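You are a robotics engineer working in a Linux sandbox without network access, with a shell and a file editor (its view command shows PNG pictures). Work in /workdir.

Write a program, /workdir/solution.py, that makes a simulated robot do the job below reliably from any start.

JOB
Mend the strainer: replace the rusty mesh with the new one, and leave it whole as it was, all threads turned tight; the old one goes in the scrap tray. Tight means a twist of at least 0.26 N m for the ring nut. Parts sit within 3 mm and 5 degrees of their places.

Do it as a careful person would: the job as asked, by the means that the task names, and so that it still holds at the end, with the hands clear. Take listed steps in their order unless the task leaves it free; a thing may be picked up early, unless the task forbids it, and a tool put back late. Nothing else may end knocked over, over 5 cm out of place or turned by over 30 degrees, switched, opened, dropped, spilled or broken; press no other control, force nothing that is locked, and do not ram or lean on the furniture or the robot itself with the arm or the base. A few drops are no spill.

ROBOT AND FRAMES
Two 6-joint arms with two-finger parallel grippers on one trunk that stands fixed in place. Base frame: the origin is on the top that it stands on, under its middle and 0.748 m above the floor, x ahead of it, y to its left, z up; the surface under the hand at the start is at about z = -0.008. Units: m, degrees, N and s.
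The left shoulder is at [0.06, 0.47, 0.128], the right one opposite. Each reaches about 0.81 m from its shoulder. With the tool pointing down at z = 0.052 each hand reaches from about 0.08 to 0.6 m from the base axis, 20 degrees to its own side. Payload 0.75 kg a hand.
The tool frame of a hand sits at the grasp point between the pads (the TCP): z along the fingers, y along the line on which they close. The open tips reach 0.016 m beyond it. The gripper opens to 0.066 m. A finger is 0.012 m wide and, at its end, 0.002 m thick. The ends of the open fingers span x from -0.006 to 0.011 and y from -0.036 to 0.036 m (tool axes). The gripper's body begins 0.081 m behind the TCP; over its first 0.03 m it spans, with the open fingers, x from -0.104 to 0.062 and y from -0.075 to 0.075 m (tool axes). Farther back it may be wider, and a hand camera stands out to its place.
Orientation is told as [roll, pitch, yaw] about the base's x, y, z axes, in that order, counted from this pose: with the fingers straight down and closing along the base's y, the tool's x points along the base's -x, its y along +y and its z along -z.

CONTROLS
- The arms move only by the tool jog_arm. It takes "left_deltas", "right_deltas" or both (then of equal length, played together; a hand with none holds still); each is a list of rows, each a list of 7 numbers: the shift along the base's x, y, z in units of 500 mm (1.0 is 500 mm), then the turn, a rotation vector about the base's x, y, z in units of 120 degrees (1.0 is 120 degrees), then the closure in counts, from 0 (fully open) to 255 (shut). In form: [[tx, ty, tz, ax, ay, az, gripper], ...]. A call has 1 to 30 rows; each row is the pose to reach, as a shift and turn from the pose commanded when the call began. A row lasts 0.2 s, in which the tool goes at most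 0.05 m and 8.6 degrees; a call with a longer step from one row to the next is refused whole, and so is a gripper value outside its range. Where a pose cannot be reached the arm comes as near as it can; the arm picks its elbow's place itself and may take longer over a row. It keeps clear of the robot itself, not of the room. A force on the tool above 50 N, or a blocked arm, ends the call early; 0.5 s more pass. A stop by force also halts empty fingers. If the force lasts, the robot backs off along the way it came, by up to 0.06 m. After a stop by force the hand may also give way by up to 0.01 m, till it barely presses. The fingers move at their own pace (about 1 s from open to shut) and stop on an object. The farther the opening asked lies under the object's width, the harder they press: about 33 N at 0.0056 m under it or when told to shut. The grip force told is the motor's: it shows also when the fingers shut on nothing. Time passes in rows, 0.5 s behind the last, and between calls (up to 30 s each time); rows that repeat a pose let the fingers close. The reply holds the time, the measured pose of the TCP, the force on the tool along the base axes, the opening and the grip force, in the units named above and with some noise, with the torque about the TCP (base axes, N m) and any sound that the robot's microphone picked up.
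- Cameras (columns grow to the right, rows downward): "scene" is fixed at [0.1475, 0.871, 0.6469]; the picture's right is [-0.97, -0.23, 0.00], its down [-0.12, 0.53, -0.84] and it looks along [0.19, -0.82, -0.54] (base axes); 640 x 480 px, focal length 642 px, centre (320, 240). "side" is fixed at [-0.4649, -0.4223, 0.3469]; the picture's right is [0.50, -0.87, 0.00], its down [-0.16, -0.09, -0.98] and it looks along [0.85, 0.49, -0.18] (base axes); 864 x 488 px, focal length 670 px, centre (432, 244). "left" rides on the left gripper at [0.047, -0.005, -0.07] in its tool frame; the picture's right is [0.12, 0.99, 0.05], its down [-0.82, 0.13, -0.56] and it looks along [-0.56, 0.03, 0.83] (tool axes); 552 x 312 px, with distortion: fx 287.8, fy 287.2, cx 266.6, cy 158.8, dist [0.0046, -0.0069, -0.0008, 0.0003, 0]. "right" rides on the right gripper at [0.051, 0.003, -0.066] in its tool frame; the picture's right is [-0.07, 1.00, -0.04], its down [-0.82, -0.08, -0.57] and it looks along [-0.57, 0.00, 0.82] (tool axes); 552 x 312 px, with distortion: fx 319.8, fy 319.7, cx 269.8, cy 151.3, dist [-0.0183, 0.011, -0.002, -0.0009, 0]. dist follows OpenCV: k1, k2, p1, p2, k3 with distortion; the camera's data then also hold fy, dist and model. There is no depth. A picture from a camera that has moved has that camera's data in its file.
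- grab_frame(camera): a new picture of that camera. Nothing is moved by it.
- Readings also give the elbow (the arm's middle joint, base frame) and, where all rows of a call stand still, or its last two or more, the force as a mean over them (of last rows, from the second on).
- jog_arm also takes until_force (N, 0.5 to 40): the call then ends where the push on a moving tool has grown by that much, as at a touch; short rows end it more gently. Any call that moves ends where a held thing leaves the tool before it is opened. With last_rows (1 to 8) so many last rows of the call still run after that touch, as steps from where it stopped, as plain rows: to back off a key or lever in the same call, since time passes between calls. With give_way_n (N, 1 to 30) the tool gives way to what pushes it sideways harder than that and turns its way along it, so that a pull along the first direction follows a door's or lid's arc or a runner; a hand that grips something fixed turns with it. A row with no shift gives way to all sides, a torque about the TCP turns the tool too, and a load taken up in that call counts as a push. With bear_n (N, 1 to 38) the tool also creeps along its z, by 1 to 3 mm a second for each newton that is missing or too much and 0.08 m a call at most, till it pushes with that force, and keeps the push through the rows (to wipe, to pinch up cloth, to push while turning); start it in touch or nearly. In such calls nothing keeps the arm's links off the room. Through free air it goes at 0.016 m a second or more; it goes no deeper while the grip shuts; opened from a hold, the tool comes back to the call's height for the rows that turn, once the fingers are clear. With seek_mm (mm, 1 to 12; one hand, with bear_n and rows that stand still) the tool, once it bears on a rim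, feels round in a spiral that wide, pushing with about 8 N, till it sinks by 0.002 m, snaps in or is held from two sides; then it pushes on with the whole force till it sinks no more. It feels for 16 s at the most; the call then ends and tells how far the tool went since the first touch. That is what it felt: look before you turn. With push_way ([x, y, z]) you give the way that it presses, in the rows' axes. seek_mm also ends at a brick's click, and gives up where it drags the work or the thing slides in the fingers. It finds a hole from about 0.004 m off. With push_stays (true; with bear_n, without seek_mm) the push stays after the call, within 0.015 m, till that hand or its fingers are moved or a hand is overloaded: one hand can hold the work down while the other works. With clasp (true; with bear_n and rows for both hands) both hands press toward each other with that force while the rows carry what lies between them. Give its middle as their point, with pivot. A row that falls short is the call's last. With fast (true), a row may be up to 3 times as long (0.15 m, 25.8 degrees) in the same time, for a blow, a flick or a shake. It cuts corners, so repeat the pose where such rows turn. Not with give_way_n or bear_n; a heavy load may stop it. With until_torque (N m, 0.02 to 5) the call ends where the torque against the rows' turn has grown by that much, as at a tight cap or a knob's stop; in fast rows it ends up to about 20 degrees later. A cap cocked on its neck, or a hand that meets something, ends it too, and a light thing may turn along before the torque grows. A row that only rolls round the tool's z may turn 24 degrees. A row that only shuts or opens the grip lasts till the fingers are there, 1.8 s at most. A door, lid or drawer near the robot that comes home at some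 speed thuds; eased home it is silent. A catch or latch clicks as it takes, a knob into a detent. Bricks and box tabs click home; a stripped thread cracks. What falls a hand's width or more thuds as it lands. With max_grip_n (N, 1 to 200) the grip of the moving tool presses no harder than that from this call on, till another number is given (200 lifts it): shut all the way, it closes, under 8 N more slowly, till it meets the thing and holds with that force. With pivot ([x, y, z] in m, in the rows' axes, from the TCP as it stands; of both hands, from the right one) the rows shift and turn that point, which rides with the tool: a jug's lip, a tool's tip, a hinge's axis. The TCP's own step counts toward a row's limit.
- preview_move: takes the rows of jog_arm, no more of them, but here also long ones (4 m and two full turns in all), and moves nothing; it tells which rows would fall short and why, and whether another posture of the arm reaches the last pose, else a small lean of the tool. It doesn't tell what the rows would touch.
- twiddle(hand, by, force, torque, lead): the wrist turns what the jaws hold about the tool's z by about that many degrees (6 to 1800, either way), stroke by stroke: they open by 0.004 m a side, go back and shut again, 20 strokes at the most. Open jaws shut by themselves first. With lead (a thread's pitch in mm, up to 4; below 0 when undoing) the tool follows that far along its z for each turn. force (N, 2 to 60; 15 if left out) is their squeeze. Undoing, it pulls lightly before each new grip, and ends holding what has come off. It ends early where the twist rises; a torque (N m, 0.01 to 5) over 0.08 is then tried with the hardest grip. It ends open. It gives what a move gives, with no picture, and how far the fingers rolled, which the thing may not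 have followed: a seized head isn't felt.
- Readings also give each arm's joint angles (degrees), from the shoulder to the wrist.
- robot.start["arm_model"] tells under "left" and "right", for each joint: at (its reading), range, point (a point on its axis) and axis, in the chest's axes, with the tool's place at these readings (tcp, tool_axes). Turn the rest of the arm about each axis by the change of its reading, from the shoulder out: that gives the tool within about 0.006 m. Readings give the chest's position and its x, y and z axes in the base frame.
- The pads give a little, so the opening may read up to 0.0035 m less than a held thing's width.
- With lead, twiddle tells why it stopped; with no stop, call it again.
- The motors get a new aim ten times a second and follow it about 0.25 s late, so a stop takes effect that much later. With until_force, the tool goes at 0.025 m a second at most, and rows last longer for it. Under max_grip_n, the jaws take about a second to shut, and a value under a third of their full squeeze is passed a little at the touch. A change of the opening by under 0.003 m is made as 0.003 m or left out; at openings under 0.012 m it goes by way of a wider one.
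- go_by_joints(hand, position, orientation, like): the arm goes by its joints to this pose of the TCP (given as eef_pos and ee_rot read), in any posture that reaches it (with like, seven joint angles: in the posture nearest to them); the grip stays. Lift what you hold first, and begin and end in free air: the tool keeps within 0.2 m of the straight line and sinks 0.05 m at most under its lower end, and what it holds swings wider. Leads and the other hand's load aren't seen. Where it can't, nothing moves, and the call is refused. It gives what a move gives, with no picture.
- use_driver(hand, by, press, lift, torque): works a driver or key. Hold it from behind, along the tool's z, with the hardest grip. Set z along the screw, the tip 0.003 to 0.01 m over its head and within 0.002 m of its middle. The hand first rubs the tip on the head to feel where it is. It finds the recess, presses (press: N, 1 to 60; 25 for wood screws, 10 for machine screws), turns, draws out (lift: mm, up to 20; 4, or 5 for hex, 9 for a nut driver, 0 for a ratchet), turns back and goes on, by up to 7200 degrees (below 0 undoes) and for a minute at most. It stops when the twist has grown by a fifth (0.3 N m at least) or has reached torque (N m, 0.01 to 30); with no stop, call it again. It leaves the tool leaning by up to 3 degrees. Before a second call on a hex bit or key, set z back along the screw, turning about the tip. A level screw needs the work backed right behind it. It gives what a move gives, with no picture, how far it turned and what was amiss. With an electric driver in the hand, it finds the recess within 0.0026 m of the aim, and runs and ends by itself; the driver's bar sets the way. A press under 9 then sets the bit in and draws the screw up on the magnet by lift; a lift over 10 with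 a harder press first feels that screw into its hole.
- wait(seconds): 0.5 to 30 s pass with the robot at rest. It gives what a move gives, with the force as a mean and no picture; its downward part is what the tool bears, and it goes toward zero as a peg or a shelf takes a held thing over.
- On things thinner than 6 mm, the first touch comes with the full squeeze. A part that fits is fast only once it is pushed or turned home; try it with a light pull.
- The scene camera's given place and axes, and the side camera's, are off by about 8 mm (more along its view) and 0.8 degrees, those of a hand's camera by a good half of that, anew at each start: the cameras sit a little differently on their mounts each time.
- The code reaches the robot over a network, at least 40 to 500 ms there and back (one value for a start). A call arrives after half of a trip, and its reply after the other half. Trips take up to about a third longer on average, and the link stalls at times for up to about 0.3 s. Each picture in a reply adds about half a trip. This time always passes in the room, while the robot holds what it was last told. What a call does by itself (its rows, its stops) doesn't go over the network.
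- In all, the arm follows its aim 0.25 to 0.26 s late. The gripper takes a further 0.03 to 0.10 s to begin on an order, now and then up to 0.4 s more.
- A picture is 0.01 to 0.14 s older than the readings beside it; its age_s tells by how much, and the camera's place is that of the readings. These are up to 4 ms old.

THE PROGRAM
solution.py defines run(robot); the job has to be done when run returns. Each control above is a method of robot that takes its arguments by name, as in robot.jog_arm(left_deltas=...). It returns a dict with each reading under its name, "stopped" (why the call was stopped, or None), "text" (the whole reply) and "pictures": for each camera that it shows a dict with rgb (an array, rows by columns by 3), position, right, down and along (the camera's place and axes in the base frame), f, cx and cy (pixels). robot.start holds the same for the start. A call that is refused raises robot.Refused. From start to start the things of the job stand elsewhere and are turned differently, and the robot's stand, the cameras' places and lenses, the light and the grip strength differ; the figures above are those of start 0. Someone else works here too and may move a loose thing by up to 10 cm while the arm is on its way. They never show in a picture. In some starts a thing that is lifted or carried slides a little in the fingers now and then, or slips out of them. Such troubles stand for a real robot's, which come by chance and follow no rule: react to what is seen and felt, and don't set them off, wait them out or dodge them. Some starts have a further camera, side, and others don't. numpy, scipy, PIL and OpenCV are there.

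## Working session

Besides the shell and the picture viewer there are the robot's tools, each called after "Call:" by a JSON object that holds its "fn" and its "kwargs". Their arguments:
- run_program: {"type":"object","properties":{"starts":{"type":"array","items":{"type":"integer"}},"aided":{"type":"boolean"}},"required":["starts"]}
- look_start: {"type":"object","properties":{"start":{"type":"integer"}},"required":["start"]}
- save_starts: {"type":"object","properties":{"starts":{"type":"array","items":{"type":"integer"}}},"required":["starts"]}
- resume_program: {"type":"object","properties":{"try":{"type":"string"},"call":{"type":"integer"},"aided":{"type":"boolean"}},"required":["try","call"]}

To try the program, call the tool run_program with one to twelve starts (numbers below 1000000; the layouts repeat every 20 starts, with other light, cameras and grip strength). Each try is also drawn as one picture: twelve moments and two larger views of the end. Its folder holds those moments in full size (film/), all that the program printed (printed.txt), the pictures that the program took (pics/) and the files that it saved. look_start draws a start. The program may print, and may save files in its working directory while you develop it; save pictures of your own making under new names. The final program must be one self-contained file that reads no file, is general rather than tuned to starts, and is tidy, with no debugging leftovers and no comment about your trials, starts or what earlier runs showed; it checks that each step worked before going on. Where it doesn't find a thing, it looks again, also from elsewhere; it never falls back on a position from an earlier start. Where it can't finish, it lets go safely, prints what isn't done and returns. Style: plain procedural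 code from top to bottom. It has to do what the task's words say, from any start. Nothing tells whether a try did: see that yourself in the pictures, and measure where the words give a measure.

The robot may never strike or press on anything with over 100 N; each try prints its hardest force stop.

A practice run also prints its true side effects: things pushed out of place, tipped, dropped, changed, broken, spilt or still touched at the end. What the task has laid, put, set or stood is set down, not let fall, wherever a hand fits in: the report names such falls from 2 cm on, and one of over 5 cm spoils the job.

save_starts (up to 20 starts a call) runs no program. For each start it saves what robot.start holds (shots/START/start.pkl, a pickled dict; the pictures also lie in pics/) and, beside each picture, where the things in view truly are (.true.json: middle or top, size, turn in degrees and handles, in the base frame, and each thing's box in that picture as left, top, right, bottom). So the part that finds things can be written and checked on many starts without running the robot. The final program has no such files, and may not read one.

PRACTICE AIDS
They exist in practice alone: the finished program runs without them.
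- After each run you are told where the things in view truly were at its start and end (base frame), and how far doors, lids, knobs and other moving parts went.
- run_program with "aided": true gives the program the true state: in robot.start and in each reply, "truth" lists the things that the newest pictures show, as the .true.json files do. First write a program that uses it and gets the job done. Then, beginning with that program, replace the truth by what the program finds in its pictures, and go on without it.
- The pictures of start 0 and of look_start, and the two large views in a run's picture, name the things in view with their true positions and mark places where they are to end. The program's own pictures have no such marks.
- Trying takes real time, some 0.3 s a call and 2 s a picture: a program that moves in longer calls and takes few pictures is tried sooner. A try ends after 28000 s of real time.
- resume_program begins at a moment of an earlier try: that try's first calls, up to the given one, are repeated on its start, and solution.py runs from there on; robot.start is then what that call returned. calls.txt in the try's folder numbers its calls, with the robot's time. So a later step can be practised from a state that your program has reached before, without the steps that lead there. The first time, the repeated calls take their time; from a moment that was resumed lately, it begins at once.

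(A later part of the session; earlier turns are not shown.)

```bash
cd /workdir && cat v3/a_motion.py v3/g_job.py
```

```text
import types

import cv2
import numpy as np
from scipy.optimize import least_squares
from scipy.spatial.transform import Rotation

# Lengths are in millimetres and angles in degrees throughout.
HANDS = ("left", "right")
OTHER, SIDE = {"left": "right", "right": "left"}, {"left": 1, "right": -1}
JOINTS = [0, 1, 3, 4, 5, 6]
DOWN = np.diag([-1.0, 1.0, -1.0])
UP = np.array([0.0, 0.0, 1.0])
WRIST_REACH = 597.0
WIDE = 66.0

# A joint's aim leads its reading by its sag, and by its friction in the way that it runs.
SAG = np.array([0, -1.2, -0.46, 0, 0, 0])
FRICTION = np.array([0.12, 1.05, 0.32, 0.05, 0.13, 0.12])
STIFFNESS = np.array([750, 4600, 4000, 180, 650, 180])  # N mm for each degree of lead

S = types.SimpleNamespace()


class Trouble(Exception):
    """A step went wrong."""


# ---------------------------------------------------------------- geometry

def turn(vector):
    return Rotation.from_rotvec(vector, degrees=True).as_matrix()


def turn_of(matrix):
    return Rotation.from_matrix(matrix).as_rotvec(degrees=True)


def about_z(angle):
    return turn([0, 0, angle])


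def norm(vector):
    return float(np.linalg.norm(vector))


def wrap(angle, period=360):
    return (angle + period / 2) % period - period / 2


def bearing(vector):
    return float(np.degrees(np.arctan2(vector[1], vector[0])))


def spots_round(middle, circles, first=0.0):
    """Places on level circles (radius, count), each from this bearing on."""
    return [middle + radius * about_z(first + 360 * index / count)[:, 0] for radius, count in circles for index in range(count)]


def turn_onto(a, b):
    """The shortest turn that takes one direction to another."""
    axis = np.cross(a, b)
    return turn(axis * np.degrees(np.arctan2(norm(axis), a @ b)) / max(norm(axis), 1e-9))


def posture(yaw, tilt=0.0):
    """Tool axes: fingers down, tilted forward toward the yaw, with the camera behind them."""
    return about_z(yaw) @ turn([0, -tilt, 0]) @ DOWN


def yaw_of(R):
    return bearing(R[:, 1]) - 90


# ---------------------------------------------------------------- arm model

def arm_model(start, hand):
    data = start["arm_model"][hand]
    chest = np.array(start["chest position"])
    axes = np.array(data["axis"])[JOINTS]
    return types.SimpleNamespace(
        at=np.array(data["at"])[JOINTS],
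        points=(np.array(data["point"])[JOINTS] + chest) * 1000,
        axes=axes / np.linalg.norm(axes, axis=1)[:, None],
        tcp=(np.array(data["tcp"]) + chest) * 1000,
        tool=Rotation.from_matrix(np.array(data["tool_axes"]).T).as_matrix())


def forward(hand, angles):
    """Tool place, tool axes and Jacobian (per radian) at these joint angles."""
    arm = S.arm[hand]
    R, t, axes, points = np.eye(3), np.zeros(3), [], []
    for axis, point, step in zip(arm.axes, arm.points, turn(arm.axes * (angles - arm.at)[:, None])):
        axes.append(R @ axis)
        points.append(R @ point + t)
        t, R = t + R @ (point - step @ point), R @ step
    p = R @ arm.tcp + t
    return p, R @ arm.tool, np.hstack([np.cross(axes, p - np.array(points)), axes]).T


def inverse(hand, p, R, angles):
    angles = np.array(angles, float)
    weight = np.array([1, 1, 1, 1000, 1000, 1000.0])
    for _ in range(40):
        p0, R0, J = forward(hand, angles)
        error = np.r_[p - p0, np.radians(turn_of(R @ R0.T))] * weight
        if np.abs(error).max() < 0.005:
            break
        J = J * weight[:, None]
        step = np.degrees(np.linalg.solve(J.T @ J + np.eye(6), J.T @ error))
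        angles += step * min(1, 15 / max(np.abs(step).max(), 1e-9))
    return angles


def shoulder(hand):
    return S.arm[hand].points[1]


def outward(hand, p):
    return bearing(p - shoulder(hand))


def stretch(hand, p, R=DOWN):
    """Distance from the shoulder to the wrist with the tool at this pose."""
    arm = S.arm[hand]
    length = (arm.tcp - arm.points[4]) @ arm.tool[:, 2]
    return norm(p - length * R[:, 2] - shoulder(hand))


# ---------------------------------------------------------------- readings

def read_pose(hand):
    angles = S.reply[hand + "_ee_rot"]
    return np.array(S.reply[hand + "_eef_pos"]) * 1000, Rotation.from_euler("xyz", angles, degrees=True).as_matrix() @ DOWN


def read_joints(hand):
    return inverse(hand, *read_pose(hand), np.array(S.reply[hand + "_joint angles"])[JOINTS])


def place(hand):
    return read_pose(hand)[0]


def opening(hand):
    return S.reply[hand + "_width"] * 1000


def support(hand):
    """Upward force on the tool."""
    return S.reply[hand + "_contact_force"][2]


def twist(hand):
    """Torque about the tool's axis, anticlockwise seen from above."""
    return -read_pose(hand)[1][:, 2] @ S.reply[hand + "_ft_torque"]


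def wrist(hand):
    """How far the wrist is rolled from its middle, anticlockwise seen from above."""
    angles = read_joints(hand)
    return angles[5] * np.sign(forward(hand, angles)[2][5, 5])


def lean(hand, p):
    """How the hand truly leans from its reading; that swings with the arm."""
    swing = about_z(outward(hand, p))
    return swing @ S.lean[hand] @ swing.T


def as_true(hand, p, R):
    return lean(hand, p) @ R @ about_z(S.skew[hand])


def as_read(hand, p, R):
    return lean(hand, p).T @ R @ about_z(-S.skew[hand])


def tool_axes(hand):
    return as_true(hand, *read_pose(hand))


# ---------------------------------------------------------------- moving

def fell_short():
    return "out of reach" in S.reply["text"]


def lead(hand):
    angles = read_joints(hand)
    return inverse(hand, *S.aim[hand], angles) - angles


def play(hand, poses):
    """Aim the hand at these poses, one row each, and note how much of each joint's friction is taken up."""
    angles, extra = read_joints(hand), lead(hand)
    for first in range(0, len(poses), 30):
        p0, R0 = S.aim[hand]
        part = poses[first:first + 30]
        rows = [[*((p - p0) / 500).tolist(), *(turn_of(R @ R0.T) / 120).tolist(), S.closure[hand]] for p, R in part]
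        S.reply = S.robot.jog_arm(**{hand + "_deltas": rows})
        S.aim[hand] = part[-1]
        if S.reply["stopped"]:
            S.aim[hand] = forward(hand, read_joints(hand) + 0.3 * SAG)[:2]
            raise Trouble("the %s arm was stopped: %s" % (hand, S.reply["stopped"]))
        if fell_short():
            S.aim[hand] = forward(hand, read_joints(hand) + SAG + S.strain[hand])[:2]
            return
    run = read_joints(hand) - angles
    strained = np.clip(S.strain[hand] + lead(hand) - extra, -FRICTION, FRICTION)
    S.strain[hand] = np.where(np.abs(run) > np.maximum(0.07, FRICTION / 4), np.sign(run) * FRICTION, strained)


def glide(hand, p, R, step=30.0):
    """Go straight to a pose (R: true axes), giving each joint the lead that it needs."""
    p = np.array(p, float)
    R = as_read(hand, p, R)
    if stretch(hand, p, R) > WRIST_REACH:
        raise Trouble("a pose is out of reach")
    p0, R0 = read_pose(hand)
    swing = turn_of(R @ R0.T)
    count = int(max(1, np.ceil(norm(p - p0) / step), np.ceil(norm(swing) / 6)))
    mark = angles = read_joints(hand)
    strain, aims = S.strain[hand], []
    for part in np.arange(1, count + 1) / count:
        before, angles = angles, inverse(hand, p0 + part * (p - p0), turn(part * swing) @ R0, angles)
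        runs = np.abs(angles - mark) > 0.12
        strain, mark = np.where(runs, np.sign(angles - mark) * FRICTION, strain), np.where(runs, angles, mark)
        aims += [angles + SAG + strain] if aims else [before + SAG + strain, angles + SAG + strain]
    poses = [S.aim[hand]]
    for aim in aims:
        (pa, Ra), (pb, Rb, _) = poses[-1], forward(hand, aim)
        swing = turn_of(Rb @ Ra.T)
        count = int(max(1, np.ceil(norm(pb - pa) / 48), np.ceil(norm(swing) / 8.3)))
        poses += [(pa + part * (pb - pa), turn(part * swing) @ Ra) for part in np.arange(1, count + 1) / count]
    play(hand, poses[1:] + poses[-1:])
    S.strain[hand] = strain
    S.aim[hand] = forward(hand, read_joints(hand) + 0.88 * lead(hand) + 0.12 * (SAG + strain))[:2]


def tip(hand):
    """The point that has to be placed, in the tool's axes."""
    return S.held[hand].origin if S.held[hand] else np.zeros(3)


def miss(hand, p, R):
    return place(hand) - p + (tool_axes(hand) - R) @ tip(hand)


def creep(hand, p, R):
    """One short step toward a pose; rather than reverse the sticky shoulder, the tool pitches a little."""
    angles = read_joints(hand)
    run = inverse(hand, p, as_read(hand, p, R), angles) - angles
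    _, axes, J = forward(hand, angles)
    pitch = np.linalg.pinv(J) @ np.r_[np.cross(axes @ tip(hand), J[3:, 1]), J[3:, 1]]
    if abs(run[1]) < 0.6 * abs(pitch[1]) and np.sign(run[1]) * S.strain[hand][1] < FRICTION[1] / 2:
        run -= pitch * run[1] / pitch[1]
    uptake = np.where(np.abs(run) > 0.05, np.sign(run) * FRICTION - S.strain[hand], 0)
    play(hand, [forward(hand, angles + lead(hand) + run + uptake)[:2]] * 2)


def settle(hand, p, R, across=0.7, height=1.5):
    """Move until the reading is at the pose."""
    for _ in range(7):
        off, askew = miss(hand, p, R), norm(turn_of(tool_axes(hand) @ R.T))
        if norm(off[:2]) < across and abs(off[2]) < height and askew < 1:
            return
        if norm(off) > 8 or askew > 2.5 or abs(support(hand)) > 6:
            glide(hand, p, R, 10)
        else:
            creep(hand, p, R)


def nudge(hand, rise=0.0, rows=2):
    """Raise or lower the aim, whatever the tool meets."""
    p, R = S.aim[hand]
    play(hand, [(p + rise * UP, R)] * rows)


def feel(hand, p, R, force, step=2.0):
    """Creep straight down to a place; tells whether this force held the tool up before it."""
    for _ in range(int((place(hand)[2] - p[2]) / step + force + 8)):
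        height = place(hand)[2]
        if support(hand) > 5:
            nudge(hand, -max(1.5, (force - support(hand)) / 4))
        else:
            creep(hand, np.r_[p[:2], height - step], R)
        if place(hand)[2] < p[2]:
            return False
        if support(hand) > force + 8 * max(0, height - place(hand)[2] - 0.6):
            break
    return True


def ease(hand):
    """Stop pushing or pulling."""
    for _ in range(5):
        if abs(support(hand) - 1) > 3.5:
            nudge(hand, (support(hand) - 1) / 2.5)


def grip(hand, width):
    S.closure[hand] = int(round(255 * (1 - width / WIDE)))
    nudge(hand)
    return opening(hand)


def rest(hand):
    """Aim the joints at where they are, so that the tool neither pushes nor creeps on."""
    play(hand, [forward(hand, read_joints(hand) + SAG)[:2]])
    S.strain[hand] = np.zeros(6)


def roll(hand, angle, step=20.0, rise=0.0, press=0.0):
    """Turn the wrist alone, anticlockwise seen from above; first press straight down so many newtons harder."""
    angles = read_joints(hand)
    J = forward(hand, angles)[2]
    start = angles + lead(hand) - press * J[2] / STIFFNESS
    change = np.degrees(np.linalg.pinv(J)[:, 2] * rise)
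    change[5] += angle * np.sign(J[5, 5])
    parts = np.linspace(0, 1, 1 + int(max(1, np.ceil(abs(angle) / step))))
    play(hand, [forward(hand, start + part * change)[:2] for part in parts])


# ---------------------------------------------------------------- the ring nut

PITCH, RING_WIDTH, BOWL_WIDTH, RING_LOOSE, STROKE = 2.0, 55, 39, 53.0, 150
TIGHT, FIRM = 0.26, 0.42


def straddle(hand):
    """Lower the open hand over the knob; gives the height that it reads when its palm touches."""
    take_turn(hand)
    grip(hand, WIDE)
    find_head(hand)
    R = head_stance(hand, 180)
    come_over(hand, 180, R)
    hover(hand, 125, R, 1.5)
    hover(hand, 85, R, 0.9)
    if not feel(hand, S.head[hand] + 70 * UP, R, 5, 1.5):
        raise Trouble("the hand did not meet the knob")
    print("palm", place(hand) - S.head[hand])  # DBG
    return place(hand)[2]


def swivel(hand, angle, height):
    """Roll the wrist of the open hand to this angle, at this height round the bowl; gives the tool's upright axes."""
    glide(hand, np.r_[place(hand)[:2], height], posture(yaw_of(tool_axes(hand))))
    roll(hand, angle - wrist(hand))
    sight_head(watch(hand), (3, 3, 1.5, 0.5, 0.5, 6))
    return posture(yaw_of(tool_axes(hand)))


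def ring_offset(hand):
    """Where the ring nut lies in the tool's axes."""
    view = watch(hand)
    fit = track(view, {"ring": -10}, S.head[hand] + (S.stack["ring"] + 10) * UP, np.eye(3), (1.5, 1.5, 1, 0.1, 0.1, 0.01))
    return view.tool.T @ (fit.origin - view.tcp)


def grip_ring(hand, start, height):
    """Take hold of the ring nut at this height, with the wrist rolled to this angle."""
    for _ in range(3):
        R = swivel(hand, start, height + 7)
        hover(hand, height + 2 - floor(hand), R, 0.9)
        for _ in range(4):
            settle(hand, np.r_[S.head[hand][:2], height], R, 1.1, 0.6)
            rest(hand)
            if abs(place(hand)[2] - height) < 0.8 and norm((place(hand) - S.head[hand])[:2]) < 1.5:
                break
        print("grip", place(hand) - np.r_[S.head[hand][:2], height], S.heading[hand] - S.first_heading)  # DBG
        if abs(grip(hand, RING_WIDTH - 7) - RING_WIDTH) < 3:
            S.middles.append(ring_offset(hand)[1])
            return
        grip(hand, WIDE)
        height -= 0.7
    raise Trouble("the fingers miss the ring nut")


def centre_bowl(hand, palm):
    """Square the loose bowl up in the ring nut with light pinches from two sides.
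    The hand stands a little off the axis, so that rolling the wrist brings the nut finely between the fingers."""
    middle = np.median(S.middles)
    for angle in (0, 90):
        R = swivel(hand, angle, palm + 16)
        settle(hand, np.r_[(S.head[hand] - 3 * R[:, 0])[:2], palm + 12], R, 0.6, 1)
        rest(hand)
        rec = []  # DBG
        for _ in range(10):
            along, across = ring_offset(hand)[:2] - [0, middle]
            rec.append('%.2f' % across)  # DBG
            if abs(across) > 0.06:
                roll(hand, np.clip(-bearing([max(along, 2), across]), -15, 15), 5)
                continue
            grip(hand, BOWL_WIDTH)
            across = ring_offset(hand)[1] - middle
            rec.append('[w%.1f %.2f]' % (opening(hand), across))  # DBG
            grip(hand, WIDE)
            if abs(across) < 0.15:
                break
        print("  pinch", *rec, "x", along, "wrist", wrist(hand) - angle, "mid", middle)  # DBG


def bear(hand, force):
    """Press on the strainer with this force, which keeps it from turning on the board."""
    for _ in range(8):
        if abs(force - support(hand)) > 3:
            roll(hand, 0, press=np.clip(force - support(hand), -12, 12))


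def turn_ring(hand, angle, step, force):
    """One part of a stroke, in which the hand follows the thread and keeps its push; gives how far it turned."""
    rise, before = min(angle / 360 * PITCH, RING_LOOSE - S.stack["ring"]), wrist(hand)
    roll(hand, angle, step, rise, 0.6 * (force - support(hand)))
    if opening(hand) < RING_WIDTH - 4:
        raise Trouble("the fingers slipped off the ring nut")
    turned = wrist(hand) - before
    S.stack["ring"] = np.clip(S.stack["ring"] + turned / 360 * PITCH, SEATS["ring"], RING_LOOSE)
    return turned


def leave_ring(hand):
    rest(hand)
    grip(hand, WIDE)


def unscrew():
    hand = S.worker
    palm, undone = straddle(hand), 0
    for _ in range(12):
        grip_ring(hand, -STROKE, palm + 3)
        if not undone:
            bear(hand, 25)
            undone = sum(turn_ring(hand, 6, 2, 25) for _ in range(4))
            if twist(hand) < -0.25:
                raise Trouble("the ring nut sticks")
        bear(hand, 8)
        while wrist(hand) < STROKE - 5 and not fell_short():
            undone += turn_ring(hand, min(60, STROKE - wrist(hand)), 15, 8)
        leave_ring(hand)
        if undone > 1400:
            return
    raise Trouble("the ring nut does not come undone")


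def screw():
    """The palm is kept off the knob, so that all the twist that is read goes into the ring nut.
    The twist aimed at is well above the one asked for; that margin shrinks if the head starts to turn along."""
    hand = S.worker
    palm, idle, wanted = straddle(hand), [0.05], FIRM
    for _ in range(18):
        grip_ring(hand, STROKE, palm + 3.3 + 0.6 * (S.stack["ring"] - SEATS["ring"]))
        if wrap(S.heading[hand] - S.first_heading, 180) < -17:
            raise Trouble("the head turns along with the ring nut")
        bear(hand, 8)
        efforts = 0
        while wrist(hand) > -STROKE and place(hand)[2] > palm + 1.6 and efforts < 7 and not fell_short():
            stiff = twist(hand) > np.median(idle) + 0.12
            if stiff or wanted < FIRM:
                efforts += stiff
                bear(hand, 15 + 2 * efforts)
                turn_ring(hand, -1.5, 2, 15 + 2 * efforts)
            elif S.stack["ring"] < SEATS["ring"] + 0.7:
                turn_ring(hand, -4, 4, 10)
            else:
                turn_ring(hand, -min(45, wrist(hand) + STROKE + 5), 15, 8)
                idle.append(twist(hand))
            if twist(hand) > np.median(idle) + TIGHT:
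                nudge(hand, rows=3)
                print("tight", twist(hand), np.median(idle), wanted, place(hand)[2] - palm, support(hand))  # DBG
                if twist(hand) > np.median(idle) + wanted and place(hand)[2] > palm + 1.6:
                    leave_ring(hand)
                    return
                wanted = max(wanted - 0.012, TIGHT + 0.05)
        leave_ring(hand)
    raise Trouble("the ring nut does not get tight")


# ---------------------------------------------------------------- the job

def begin(robot):
    S.robot, S.reply = robot, robot.start
    S.arm = {hand: arm_model(robot.start, hand) for hand in HANDS}
    S.lean = {hand: np.eye(3) for hand in HANDS}
    S.skew, S.closure, S.held = dict.fromkeys(HANDS, 0.0), dict.fromkeys(HANDS, 0), dict.fromkeys(HANDS)
    S.aim = {hand: forward(hand, read_joints(hand) + 0.67 * SAG)[:2] for hand in HANDS}
    S.strain = {hand: np.zeros(6) for hand in HANDS}
    S.white = {hand: white_of(robot.start["pictures"][hand]) for hand in HANDS}
    S.mount, S.told_mount, S.head, S.heading, S.loose, S.last_seen = {}, {}, {}, {}, {}, {}
    S.tray, S.mirages, S.middles, S.at_work, S.troubled = None, [], [], set(HANDS), False
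    set_stage(WHOLE)
    for hand in HANDS:
        calibrate(hand, robot.start["pictures"][hand])


def survey():
    for hand in HANDS:
        take_turn(hand)
        find_head(hand)
        square_up(hand)
    S.worker = min(HANDS, key=lambda hand: stretch(hand, S.head[hand]))
    S.first_heading = S.heading[S.worker]
    find_tray("right")
    find_standing("right", "new mesh")


def open_up():
    """Undo the ring nut and set the bowl aside, with the nut and the knob on it."""
    hand = S.worker
    if S.stage == WHOLE:
        unscrew()
        spot = free_spot(hand, "bowl", hand)
        lift_off(hand, "bowl")
        put_down(hand, spot)
    set_aside(hand, hand)


def draw_plug():
    """Draw the plug off and see whether the old mesh has come along with it."""
    take_turn("left")
    if S.stage == PLUGGED:
        lift_off("left", "plug")
    if S.held["left"]:
        stack = S.held["left"].stack
        stack["mesh"] = SEATS["mesh"] - SEATS["plug"]
        travel("left", ready_place("left"), DOWN)
        mesh = {"mesh": stack.pop("mesh")}
        view = watch("left")
        fit = track(view, mesh, *held_pose("left"), (1, 1, 2, 3, 3, 0.01))
        print("hangs", fit.score, fit.seen)  # DBG
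        if fit.score > SEEN:
            stack.update(mesh)
            set_stage(BARE)


def free_old_mesh():
    if S.stage == MESHED:
        take_turn("right")
        lift_off("right", "old mesh")
    elif S.held["left"] and "mesh" in S.held["left"].stack:
        hand_over("left", "old mesh")


def scrap():
    take_turn("right")
    for _ in range(3):
        find_tray("right")
        if S.held["right"]:
            put_down("right", S.tray)
        elif norm((middle_of("old mesh", find_part("right", "old mesh")) - S.tray)[:2]) < 45:
            return
        else:
            take("right", "old mesh")
    raise Trouble("the old mesh has not been seen in the tray")


def fit_part(hand, name):
    """Put a part on the head and see that it sits there; if it sits badly, it is taken off again."""
    kind = PARTS[name]
    take_turn(hand)
    if S.stage < kind.stage:
        if not S.held[hand] or S.held[hand].name != name:
            set_aside(hand, hand)
            take(hand, name, tilt_for(hand, S.head[hand] + (SEATS[kind.shape] + kind.hold + kind.draw) * UP))
        seat(hand, name)
    if name == "bowl":
        S.stack["ring"] = RING_LOOSE
    view = watch(hand)
    sight_head(view)
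    sitting = gauge(view, name) or gauge(find_head(hand), name)
    if not sitting:
        set_stage(kind.stage - 1)
        S.last_seen[name] = S.head[hand]
        raise Trouble("the %s is not on the head" % name)
    if sitting[0] > (3.5 if name == "bowl" else 8) or sitting[1] > 9:
        lift_off(hand, name)
        raise Trouble("the %s sat badly" % name)


def press_plug():
    """Press on the plug's disc with both finger tips until plug and mesh are home."""
    hand = "left"
    R = head_stance(hand, 150)
    for force in (26, 33, 40):
        come_over(hand, 140, R)
        hover(hand, SEATS["plug"] + PARTS["plug"].hold, R, 0.9)
        close_in(hand, "plug", S.head[hand] + SEATS["plug"] * UP, R)
        feel(hand, place(hand) - 15 * UP, tool_axes(hand), force)
        ease(hand)
        grip(hand, PARTS["plug"].gape)
        rise, slant = gauge(hover(hand, 145, R, 2), "plug") or (np.inf, np.inf)
        if rise < 1.5 and slant < 3.2:
            return
    if rise > 3 or slant > 5:
        raise Trouble("the plug does not go home")


def fit_bowl():
    fit_part(S.worker, "bowl")


def clear_hands():
    for hand in HANDS:
        set_aside(hand, hand)
    take_turn(None)


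def recover():
    """After trouble: see what is still held, open the empty hands and rise clear of everything."""
    S.reply = S.robot.wait(seconds=1.5)
    for hand in HANDS:
        if S.held[hand] and opening(hand) < 5:
            lose(hand)
        if hand in S.at_work:
            ease(hand)
            if not S.held[hand]:
                grip(hand, WIDE)
            p, R = place(hand), tool_axes(hand)
            glide(hand, drawn_in(hand, np.r_[p[:2], max(p[2], safe_height(hand, p, p))], R), R, 10)


def attempt(step, *arguments):
    """Do a step, several times over if need be; tells whether it worked."""
    for _ in range(5):
        try:
            if S.troubled:
                recover()
            S.troubled = False
            step(*arguments)
            return True
        except (Trouble, S.robot.Refused) as trouble:
            print("Trouble: %s." % trouble)
            S.troubled = True
    return False


def run(robot):
    begin(robot)
    steps = [
        ("find the parts", survey),
        ("open the strainer", open_up),
        ("draw the plug", draw_plug),
        ("take the old mesh out", free_old_mesh),
        ("put the old mesh in the tray", scrap),
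        ("fit the new mesh", fit_part, "right", "new mesh"),
        ("fit the plug", fit_part, "left", "plug"),
        ("press the plug home", press_plug),
        ("fit the bowl", fit_bowl),
        ("tighten the ring nut", screw),
    ]
    stuck = False
    for text, step, *arguments in steps:
        if stuck or not attempt(step, *arguments):
            print("Not done: %s." % text)
            stuck = stuck or step is not scrap
    if not attempt(clear_hands):
        print("Not done: take the hands clear.")
```

```bash
cd /workdir && cat v3/b_vision.py v3/c_shapes.py
```

```text
# ---------------------------------------------------------------- cameras

def camera_axes(picture):
    return Rotation.from_matrix(np.array([picture["right"], picture["down"], picture["along"]]).T).as_matrix()


def project(picture, points):
    """Pixels of points given in the camera's axes."""
    depth = np.maximum(points[..., 2], 1e-3)
    x, y = points[..., 0] / depth, points[..., 1] / depth
    k1, k2, p1, p2, k3 = picture.get("dist", np.zeros(5))
    r2 = np.minimum(x * x + y * y, 2.5)
    scale = 1 + k1 * r2 + k2 * r2 ** 2 + k3 * r2 ** 3
    x, y = (x * scale + 2 * p1 * x * y + p2 * (r2 + 2 * x * x), y * scale + p1 * (r2 + 2 * y * y) + 2 * p2 * x * y)
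    return np.stack([picture["f"] * x + picture["cx"] - 0.5, picture.get("fy", picture["f"]) * y + picture["cy"] - 0.5], -1)


def profiles(image, pixels, normals, reach):
    """Slope of the image along a short line through each pixel."""
    offsets = np.arange(-reach - 1, reach + 1.01, 0.5)
    spots = (pixels[:, None] + offsets[None, :, None] * normals[:, None]).astype(np.float32)
    values = cv2.remap(image, spots[..., 0], spots[..., 1], cv2.INTER_LINEAR, borderMode=cv2.BORDER_REPLICATE)
    return offsets[2:-2], (values[:, 4:] - values[:, :-4]) / 2


def peaks(offsets, slopes):
    index, rows = np.clip(slopes.argmax(1), 1, len(offsets) - 2), np.arange(len(slopes))
    a, b, c = slopes[rows, index - 1], slopes[rows, index], slopes[rows, index + 1]
    fine = np.clip(0.5 * (a - c) / np.minimum(a - 2 * b + c, -1e-6), -1, 1)
    return offsets[index] + 0.5 * fine, np.where((b >= a) & (b >= c), b, 0)


# Three edges of a finger in the tool's axes, and the part of each that the camera sees.
FINGER_EDGES = np.array([[[-17.96, 4.61, -30], [-0.83, -0.12, 17]],
                         [[-2, 0.01, 15.14], [8, 0.15, 15.44]],
                         [[7.93, 0.94, 17], [17.42, 21.69, -30]]])
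FINGER_SPANS = [np.linspace(0, 0.93, 20), np.linspace(0.25, 0.75, 6), np.linspace(0.05, 0.8, 20)]
FINGER_OUTLINE = np.array([[-27, 7, -55], [-2, -0.3, 16.5], [8.6, -0.3, 16.5], [8.6, 1.5, 16.5],
                           [21, 29, -46], [21, 90, -46], [-27, 90, -55]])


def calibrate(hand, picture):
    """Find how the hand's camera truly sits from the fingers in its picture."""
    p, R = read_pose(hand)
    spot, axes = R.T @ (np.array(picture["position"]) * 1000 - p), R.T @ camera_axes(picture)
    S.told_mount[hand] = spot, axes
    points, tangents = [], []
    for side in (-1, 1):
        for edge, span in zip(FINGER_EDGES, FINGER_SPANS):
            a, b = (edge + [0, opening(hand) / 2, 0]) * [1, side, 1]
            points.append(a + span[:, None] * (b - a))
            tangents.append(np.tile(side * (b - a) / norm(b - a), (len(span), 1)))
    points, tangents = np.vstack(points), np.vstack(tangents)
    image = np.log(cv2.GaussianBlur(picture["rgb"].astype(np.float32).mean(2), (0, 0), 0.7) + 40)

    def seen(x, where):
        return project(picture, (where - spot - x[:3]) @ (turn(x[3:]) @ axes))

    x, spread = np.zeros(6), np.array([4, 4, 4, 0.3, 0.3, 0.3])
    for reach in (30, 25, 18, 12, 8, 4, 3, 2, 2):
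        pixels = seen(x, points)
        along = seen(x, points + 0.1 * tangents) - pixels
        normals = along[:, ::-1] * [1, -1] / np.linalg.norm(along, axis=1)[:, None]
        offset, strength = peaks(*profiles(image, pixels, normals, reach))
        good = (strength > 0.08) & (pixels > 4).all(1) & (pixels < np.array(image.shape[::-1]) - 5).all(1)
        found = pixels + offset[:, None] * normals
        x = least_squares(lambda y: np.r_[((seen(y, points) - found) * normals).sum(1)[good] / max(0.5, reach / 5), y / spread],
                          x, loss="soft_l1").x
    S.mount[hand] = spot + x[:3], turn(x[3:]) @ axes


def tints_of(picture):
    """Red over green, green over blue and lightness, as logarithms."""
    red, green, blue = np.moveaxis(np.log(cv2.GaussianBlur(picture["rgb"].astype(np.float32), (0, 0), 1.5) + 8), 2, 0)
    return np.array([red - green, green - blue, np.minimum(np.minimum(red, green), blue)])


def white_of(picture):
    """The tint of the lightest part of a picture that is not overexposed, which is the white table."""
    tints = tints_of(picture)[:, cv2.dilate(picture["rgb"].max(2), np.ones((5, 5))) < 250]
    return np.median(tints[:, tints[2] >= np.percentile(tints[2], 92)], axis=1)[:, None, None]


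COLOURS = {
    "red": lambda warm, yellow, light: (warm > 0.3) & (yellow < 0.45 * warm),
    "rust": lambda warm, yellow, light: (warm > 0.03) & (warm + yellow > 0.15),
    "blue": lambda warm, yellow, light: yellow < -0.1,
    "white": lambda warm, yellow, light: (np.hypot(warm, yellow) < 0.13) & (light > -1.1),
    "yellow": lambda warm, yellow, light: (yellow > 0.15) & (np.abs(warm - 0.04) < 0.12 + 0.1 * yellow),
    "board": lambda warm, yellow, light: np.hypot(warm + 0.24, yellow - 0.12) < 0.15,
}


def coloured(view, colour):
    return COLOURS[colour](*view.tints) & ~view.hidden


def edge_maps(image):
    """How much of an edge each pixel is, for eight directions of the edge's normal."""
    gx, gy = [cv2.Sobel(image, cv2.CV_32F, *order, scale=1 / 8) for order in ((1, 0), (0, 1))]
    slopes = np.array([np.linalg.norm(gx * np.cos(a) + gy * np.sin(a), axis=2) for a in np.arange(8) * np.pi / 8], np.float32)
    merit = slopes / (slopes + 8)
    return np.array([cv2.GaussianBlur(layer, (0, 0), 1.0) for layer in merit - np.roll(merit, 4, axis=0)])


def lookup(image, pixels, along=None):
    """Values at these pixels, 0 outside the picture; edge maps also need the way that each edge runs."""
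    height, width = image.shape[-2:]
    u, v = np.round(pixels[..., 0]).astype(int), np.round(pixels[..., 1]).astype(int)
    index = np.clip(v, 0, height - 1), np.clip(u, 0, width - 1)
    if along is not None:
        index = np.round(np.arctan2(along[:, 0], -along[:, 1]) * 8 / np.pi).astype(int) % 8, *index
    return image[index] * ((u >= 0) & (u < width) & (v >= 0) & (v < height))


def make_view(hand, picture, width):
    """A hand camera's picture with the camera's place and axes, and where the fingers hide the scene."""
    told_spot, told_axes = S.told_mount[hand]
    spot, axes = S.mount[hand]
    R = camera_axes(picture) @ told_axes.T
    p = np.array(picture["position"]) * 1000 - R @ told_spot
    tool = as_true(hand, p, R)
    fingers = np.zeros(picture["rgb"].shape[:2], np.uint8)
    plain = {key: value for key, value in picture.items() if key != "dist"}
    for side in (-1, 1):
        corners = (FINGER_OUTLINE + [0, width / 2, 0]) * [1, side, 1]
        cv2.fillPoly(fingers, [np.round(project(plain, (corners - spot) @ axes)).astype(np.int32)], 1)
    hidden = cv2.dilate(fingers, np.ones((7, 7)), borderType=cv2.BORDER_CONSTANT, borderValue=1) > 0
    image = np.log(cv2.GaussianBlur(picture["rgb"].astype(np.float32), (0, 0), 0.8) + 50) * 150
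    return types.SimpleNamespace(
        hand=hand, picture=picture, tcp=p, tool=tool, eye=p + tool @ spot, axes=tool @ axes, hidden=hidden,
        image=image, edges=edge_maps(image), tints=tints_of(picture) - S.white[hand])


def look(hand):
    return make_view(hand, S.robot.grab_frame(camera=hand)["pictures"][hand], opening(hand))


def pixels_of(view, points):
    return project(view.picture, (np.asarray(points, float) - view.eye) @ view.axes)


def rays_of(view, pixels):
    picture = view.picture
    matrix = np.array([[picture["f"], 0, picture["cx"]], [0, picture.get("fy", picture["f"]), picture["cy"]], [0, 0, 1.0]])
    flat = cv2.undistortPoints(np.asarray(pixels, float).reshape(-1, 1, 2) + 0.5, matrix,
                               np.array(picture.get("dist", np.zeros(5)), float)).reshape(-1, 2)
    return np.c_[flat, np.ones(len(flat))] @ view.axes.T


def spots_at(view, pixels, height):
    """Where the rays through these pixels meet a level plane."""
    rays = rays_of(view, pixels)
    return view.eye + rays * ((height - view.eye[2]) / np.minimum(rays[:, 2], -1e-3))[:, None]


# ---------------------------------------------------------------- edge models

def rim(radius, z, count=48):
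    angles = np.arange(count) * 2 * np.pi / count
    return (np.c_[radius * np.cos(angles), radius * np.sin(angles), np.full(count, z)],
            np.c_[-np.sin(angles), np.cos(angles), np.zeros(count)])


def segment(a, b, count):
    a, b = np.array(a, float), np.array(b, float)
    return np.linspace(a, b, count + 2)[1:-1], np.tile((b - a) / norm(b - a), (count, 1))


def flanks(radius, z0, z1, eye, count=8):
    """The two outline edges of an upright cylinder."""
    distance = norm(eye[:2])
    if distance < radius * 1.02:
        return []
    angles = np.arctan2(eye[1], eye[0]) + np.array([-1, 1]) * np.arccos(radius / distance)
    return [segment([x, y, z0], [x, y, z1], count) for x, y in zip(radius * np.cos(angles), radius * np.sin(angles))]


def covered(points, eye, solids, margin=0.15):
    """Which points lie behind one of these upright cylinders (radius, bottom, top)."""
    result, way = np.zeros(len(points), bool), eye - points
    way[:, 2] += 1e-9
    for radius, z0, z1 in solids:
        a, b = (z0 + margin - points[:, 2]) / way[:, 2], (z1 - margin - points[:, 2]) / way[:, 2]
        low, high = np.maximum(np.minimum(a, b), 0), np.minimum(np.maximum(a, b), 1)
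        nearest = np.clip(-(points[:, :2] * way[:, :2]).sum(1) / (way[:, :2] ** 2).sum(1), low, high)
        result |= (low < high) & (np.linalg.norm(points[:, :2] + nearest[:, None] * way[:, :2], axis=1) < radius - margin)
    return result


def join(curves):
    return np.vstack([points for points, _ in curves]), np.vstack([tangents for _, tangents in curves])


def head_edges(eye):
    """Foot plate, body and pipe ends of the head; its x runs along the pipes."""
    curves = [rim(26.8, 5.3, 40), *flanks(26.8, 5.3, 40, eye, 4)]
    for side in (-1, 1):
        curves += [segment([-45.5, side * 40, 5.3], [45.5, side * 40, 5.3], 20),
                   segment([side * 54.6, -31, 5.3], [side * 54.6, 31, 5.3], 16)]
    corner, tangents = rim(9.1, 5.3, 16)
    slanted = (np.abs(corner[:, :2]) > 0.1).all(1)
    curves.append((corner[slanted] + np.sign(corner[slanted]) * [45.5, 30.9, 0], tangents[slanted]))
    centre, lay, stand = np.array([0, 0, 24.7]), [1, 2, 0], [2, 0, 1]
    pipe_eye = (eye - centre)[lay]
    corners = np.radians(60 * np.arange(7))
    corners = np.c_[17 * np.cos(corners), 17 * np.sin(corners), np.zeros(7)]
    pipes = []
    for side in (-1, 1):
        pipes += [*flanks(12.75, side * 28, side * 40.6, pipe_eye, 4), *flanks(10.4, side * 52, side * 66, pipe_eye, 4),
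                  rim(10.1, side * 66, 24)]
        for a, b in zip(corners, corners[1:]):
            pipes += [segment(a + side * 40.6 * UP, a + side * 52 * UP, 3),
                      *[segment(a + side * x * UP, b + side * x * UP, 4) for x in (40.6, 52)]]
    points, tangents = join(curves + [(p[:, stand] + centre, t[:, stand]) for p, t in pipes])
    solids = [(12.75, -40.6, 40.6), (10.1, -66, 66), (14.7, 40.6, 52), (14.7, -52, -40.6)]
    keep = ~covered((points - centre)[:, lay], pipe_eye, solids, 0.05) & ~covered(points, eye, [(26.8, 5.3, 45)])
    return points[keep], tangents[keep]


def edges_of(stack, eye):
    """Visible edges of parts stacked on one axis, given as {name: height of its foot}."""
    curves, solids = [], []
    for name, foot in stack.items():
        shape = SHAPES[name]
        if name == "head":
            curves.append(head_edges(eye))
        curves += [rim(radius, foot + z, count) for radius, z, count in shape["rims"]]
        for radius, z0, z1, count in shape["flanks"]:
            curves += flanks(radius, foot + z0, foot + z1, eye, count)
        solids += [(radius, foot + z0, foot + z1) for radius, z0, z1 in shape["solids"]]
    points, tangents = join(curves)
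    keep = ~covered(points, eye, solids)
    keep[0] |= not keep.any()
    return points[keep], tangents[keep]


def outline(view, stack, origin, axes):
    """A placed stack's edge points, their pixels and the way that each edge runs in the picture."""
    points, tangents = edges_of(stack, (view.eye - origin) @ axes)
    points = points @ axes.T + origin
    pixels = pixels_of(view, points)
    along = pixels_of(view, points + 0.05 * tangents @ axes.T) - pixels
    return points, pixels, along / (np.linalg.norm(along, axis=1)[:, None] + 1e-12)


def sides_of(view, pixels, origin, axes):
    """Weights that average an outline's points over each of its four sides."""
    a, b = pixels_of(view, [origin, origin + axes[:, 2]])
    offsets = pixels - (pixels.min(0) + pixels.max(0)) / 2
    angles = np.degrees(np.arctan2(offsets[:, 1], offsets[:, 0])) - bearing(b - a)
    member = (np.round(angles / 90) % 4)[:, None] == np.arange(4)
    return member / np.maximum(member.sum(0), 1)


def judge(view, stack, origin, axes):
    """A placed stack with scores for how well the picture bears it out, in all and on its weakest side."""
    _, pixels, along = outline(view, stack, origin, axes)
    seen = lookup(~view.hidden, pixels)
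    merit = lookup(view.edges, pixels, along) * seen
    return types.SimpleNamespace(origin=origin, axes=axes, seen=seen.mean(), score=merit.sum() / max(seen.sum(), 0.3 * len(seen)),
                                 weakest=(merit @ sides_of(view, pixels, origin, axes)).min())


def best(fits):
    return max(fits, key=lambda fit: fit.score, default=None)


def clearest(fits):
    return max(fits, key=lambda fit: fit.score + fit.weakest + fit.seen / 5, default=None)


def track(view, stack, origin, axes, spread, pivot=0.0):
    """Fit a stack's edges to the picture, from a guess with this spread (shift and turn, in the stack's axes)."""
    spread, centre = np.array(spread, float), pivot * UP

    def pose(x):
        R = axes @ turn(x[3:])
        return origin + axes @ (centre + x[:3]) - R @ centre, R

    def measure(x, reach):
        p, R = pose(x)
        points, pixels, along = outline(view, stack, p, R)
        keep = lookup(~view.hidden, pixels)
        keep[0] |= not keep.any()
        points, pixels, along = (points[keep] - p) @ R, pixels[keep], along[keep]
        normals = along[:, ::-1] * [1, -1]
        lines = [profiles(view.image, pixels + side * along, normals, reach) for side in (-1.2, 0, 1.2)]
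        moved = [pixels_of(view, points @ R.T + p) for p, R in map(pose, x + np.eye(6) / 100)]
        return lines[0][0], np.linalg.norm(sum(slopes for _, slopes in lines) / 3, axis=2), ((moved - pixels) * normals).sum(2).T * 100

    offsets, slopes, J = measure(np.zeros(6), 45)
    merit = slopes / (slopes + 12)
    merit -= cv2.blur(merit, (25, 1))
    random, trials, rows = np.random.default_rng(0), np.zeros((1, 6)), np.arange(len(J))
    for count, blur, scale in ((6000, 5, 1), (3000, 3.6, 0.4), (2000, 2.4, 0.16), (1500, 1.6, 0.064)):
        soft = cv2.GaussianBlur(merit, (0, 1), sigmaX=blur, sigmaY=0.01)
        trials = trials[random.integers(len(trials), size=count)] + random.normal(size=(count, 6)) * spread * scale
        index = np.clip(np.round((trials @ J.T - offsets[0]) * 2).astype(int), 0, len(offsets) - 1)
        score = soft[rows, index].mean(1) - 0.001 * ((trials / spread) ** 2).sum(1)
        trials = trials[np.argsort(-score)[:count // 100]]
    x = trials[0]
    for reach in (3, 2.5, 2, 1.5):
        offsets, slopes, J = measure(x, reach)
        offset, strength = peaks(offsets, slopes)
        step, scale = np.zeros(6), reach / 4
        for _ in range(4):
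            miss = J @ step - offset
            weight = (strength > 4) * strength / (strength + 8) / (scale ** 2 + miss ** 2) / 2
            step -= np.linalg.solve(J.T @ (J * weight[:, None]) + np.diag(spread ** -2), J.T @ (weight * miss) + (x + step) / spread ** 2)
        x = x + step
    return judge(view, stack, *pose(x))


def scan(view, stack, origin, axes, reach, plane=np.eye(3)[:, :2]):
    """Score the places of a stack on a plane round a guess; gives (score, origin, axes) for each tile of it."""
    edges, results = view.edges * ~view.hidden, []
    tile = float(np.clip(norm(origin - view.eye) / 6, 20, 45))
    count = int(np.ceil(reach / tile - 0.5))
    for shift in tile * (np.argwhere(np.ones((2 * count + 1,) * 2)) - count):
        p = origin + plane @ shift
        distance = (p - view.eye) @ view.axes[:, 2]
        if norm(shift) > reach + tile / 2 or not 40 < distance < 520 or norm((p - view.eye) @ view.axes[:, :2] * [1, 1.5]) > 1.5 * distance:
            continue
        points, pixels, along = outline(view, stack, p, axes)
        side = int(np.clip(tile * view.picture["f"] / distance / 1.5, 4, 40))
        steps = (np.argwhere(np.ones((side, side))) + 0.5) / side - 0.5
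        J = np.array([pixels_of(view, points + way * tile / 2) - pixels_of(view, points - way * tile / 2) for way in plane.T])
        sides = lookup(edges, pixels + np.tensordot(steps, J, 1), along) @ sides_of(view, pixels, p, axes)
        score = sides.mean(1) + sides.min(1)
        results.append((float(score.max()), p + tile * plane @ steps[score.argmax()], axes))
    return results

# Each part as rims (radius, height, points), flanks (radius, from, to, points) and opaque cylinders, from its foot up.
SHAPES = {
    "head": dict(rims=[], flanks=[], solids=[(22.5, 40, 56)]),
    "neck": dict(rims=[(20.1, 56.2, 48), (22.9, 56.4, 48), (26.8, 41.2, 40)], flanks=[], solids=[]),
    "post": dict(rims=[(6.7, 60.4, 24)], flanks=[], solids=[(8.2, 46, 58.5)]),
    "mesh": dict(rims=[(12.5, 54.5, 36), (8.6, 54, 28), (12.5, 0.4, 36), (8.6, 1, 28)], flanks=[(12.5, 0, 55, 12)], solids=[(12.4, 1, 54)]),
    "plug": dict(rims=[(14.3, 10.8, 48), (6.5, 22.8, 16)], flanks=[], solids=[(14.3, 8, 10.8), (6.5, 10.8, 22.8)]),
    "bowl": dict(rims=[(9.1, 83.7, 36), (5.1, 94.2, 20), (3.7, 95.7, 20)], flanks=[(5.2, 85, 94, 5)],
                 solids=[(9.1, 79.6, 83.7), (5, 83.7, 94.2), (17, 10, 76)]),
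    "ring": dict(rims=[(28.4, 19.2, 72), (20.6, 19.2, 48), (28.4, 0.3, 48)], flanks=[], solids=[(28.4, 0.3, 19.2)]),
    "knob": dict(rims=[(24.1, 12.1, 48), (21.6, 16.2, 48), (24.1, -0.5, 48)], flanks=[(24.1, 0, 12, 4)],
                 solids=[(24.1, -0.5, 12.1), (21.6, 12.1, 16.2)]),
}
SEATS = {"head": 0, "neck": 0, "post": 0, "mesh": 46, "plug": 93, "bowl": 50, "ring": 46.8, "knob": 134}

# What shows on the head as it is built up.
BARE, MESHED, PLUGGED, WHOLE = range(4)
STAGES = [("neck", "post"), ("neck", "mesh"), ("neck", "mesh", "plug"), ("ring", "bowl", "knob")]


def set_stage(stage):
    S.stage, S.stack = stage, {name: SEATS[name] for name in ("head", *STAGES[stage])}


def part(shape, stage, colour, patch, radius, height, hold, width, gape, draw, gates, push, stack=None, carried=None):
    """stage: what it makes of the head; patch: circles (radius, height) on which its colour shows; hold: height of the grip;
    width, gape: openings that hold it and pass it; draw: lift that frees it from the head;
    gates: tight places on its way down (height over its seat before and behind, sideways play);
    push: force that takes it home; stack, carried: what belongs to it when it stands and when it hangs."""
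    stack, carried = stack or {shape: 0}, carried or {shape: 0}
    return types.SimpleNamespace(**locals())


PARTS = {
    "bowl": part("bowl", WHOLE, "red", [(17, 100)], 29, 100, 43, 38, WIDE, 83, [(60, 48, 2.5), (18, 4, 1.5)], 14,
                 {"bowl": 0, "ring": 0, "knob": 84}, {"bowl": 0, "ring": -3, "knob": 84}),
    "plug": part("plug", PLUGGED, "blue", [(9, 7), (9, 13)], 15, 23, 33, 13.6, 40, 30, [(14, 7.5, 1)], 24),
    "old mesh": part("mesh", MESHED, "rust", [(8, 16), (8, 33)], 13, 55, 40, 23.4, 48, 30, [(19, 6, 1)], 8),
    "new mesh": part("mesh", MESHED, "white", [(8, 25), (10.6, 54)], 13, 55, 40, 23.4, 48, 30, [(19, 6, 1)], 8),
}
```

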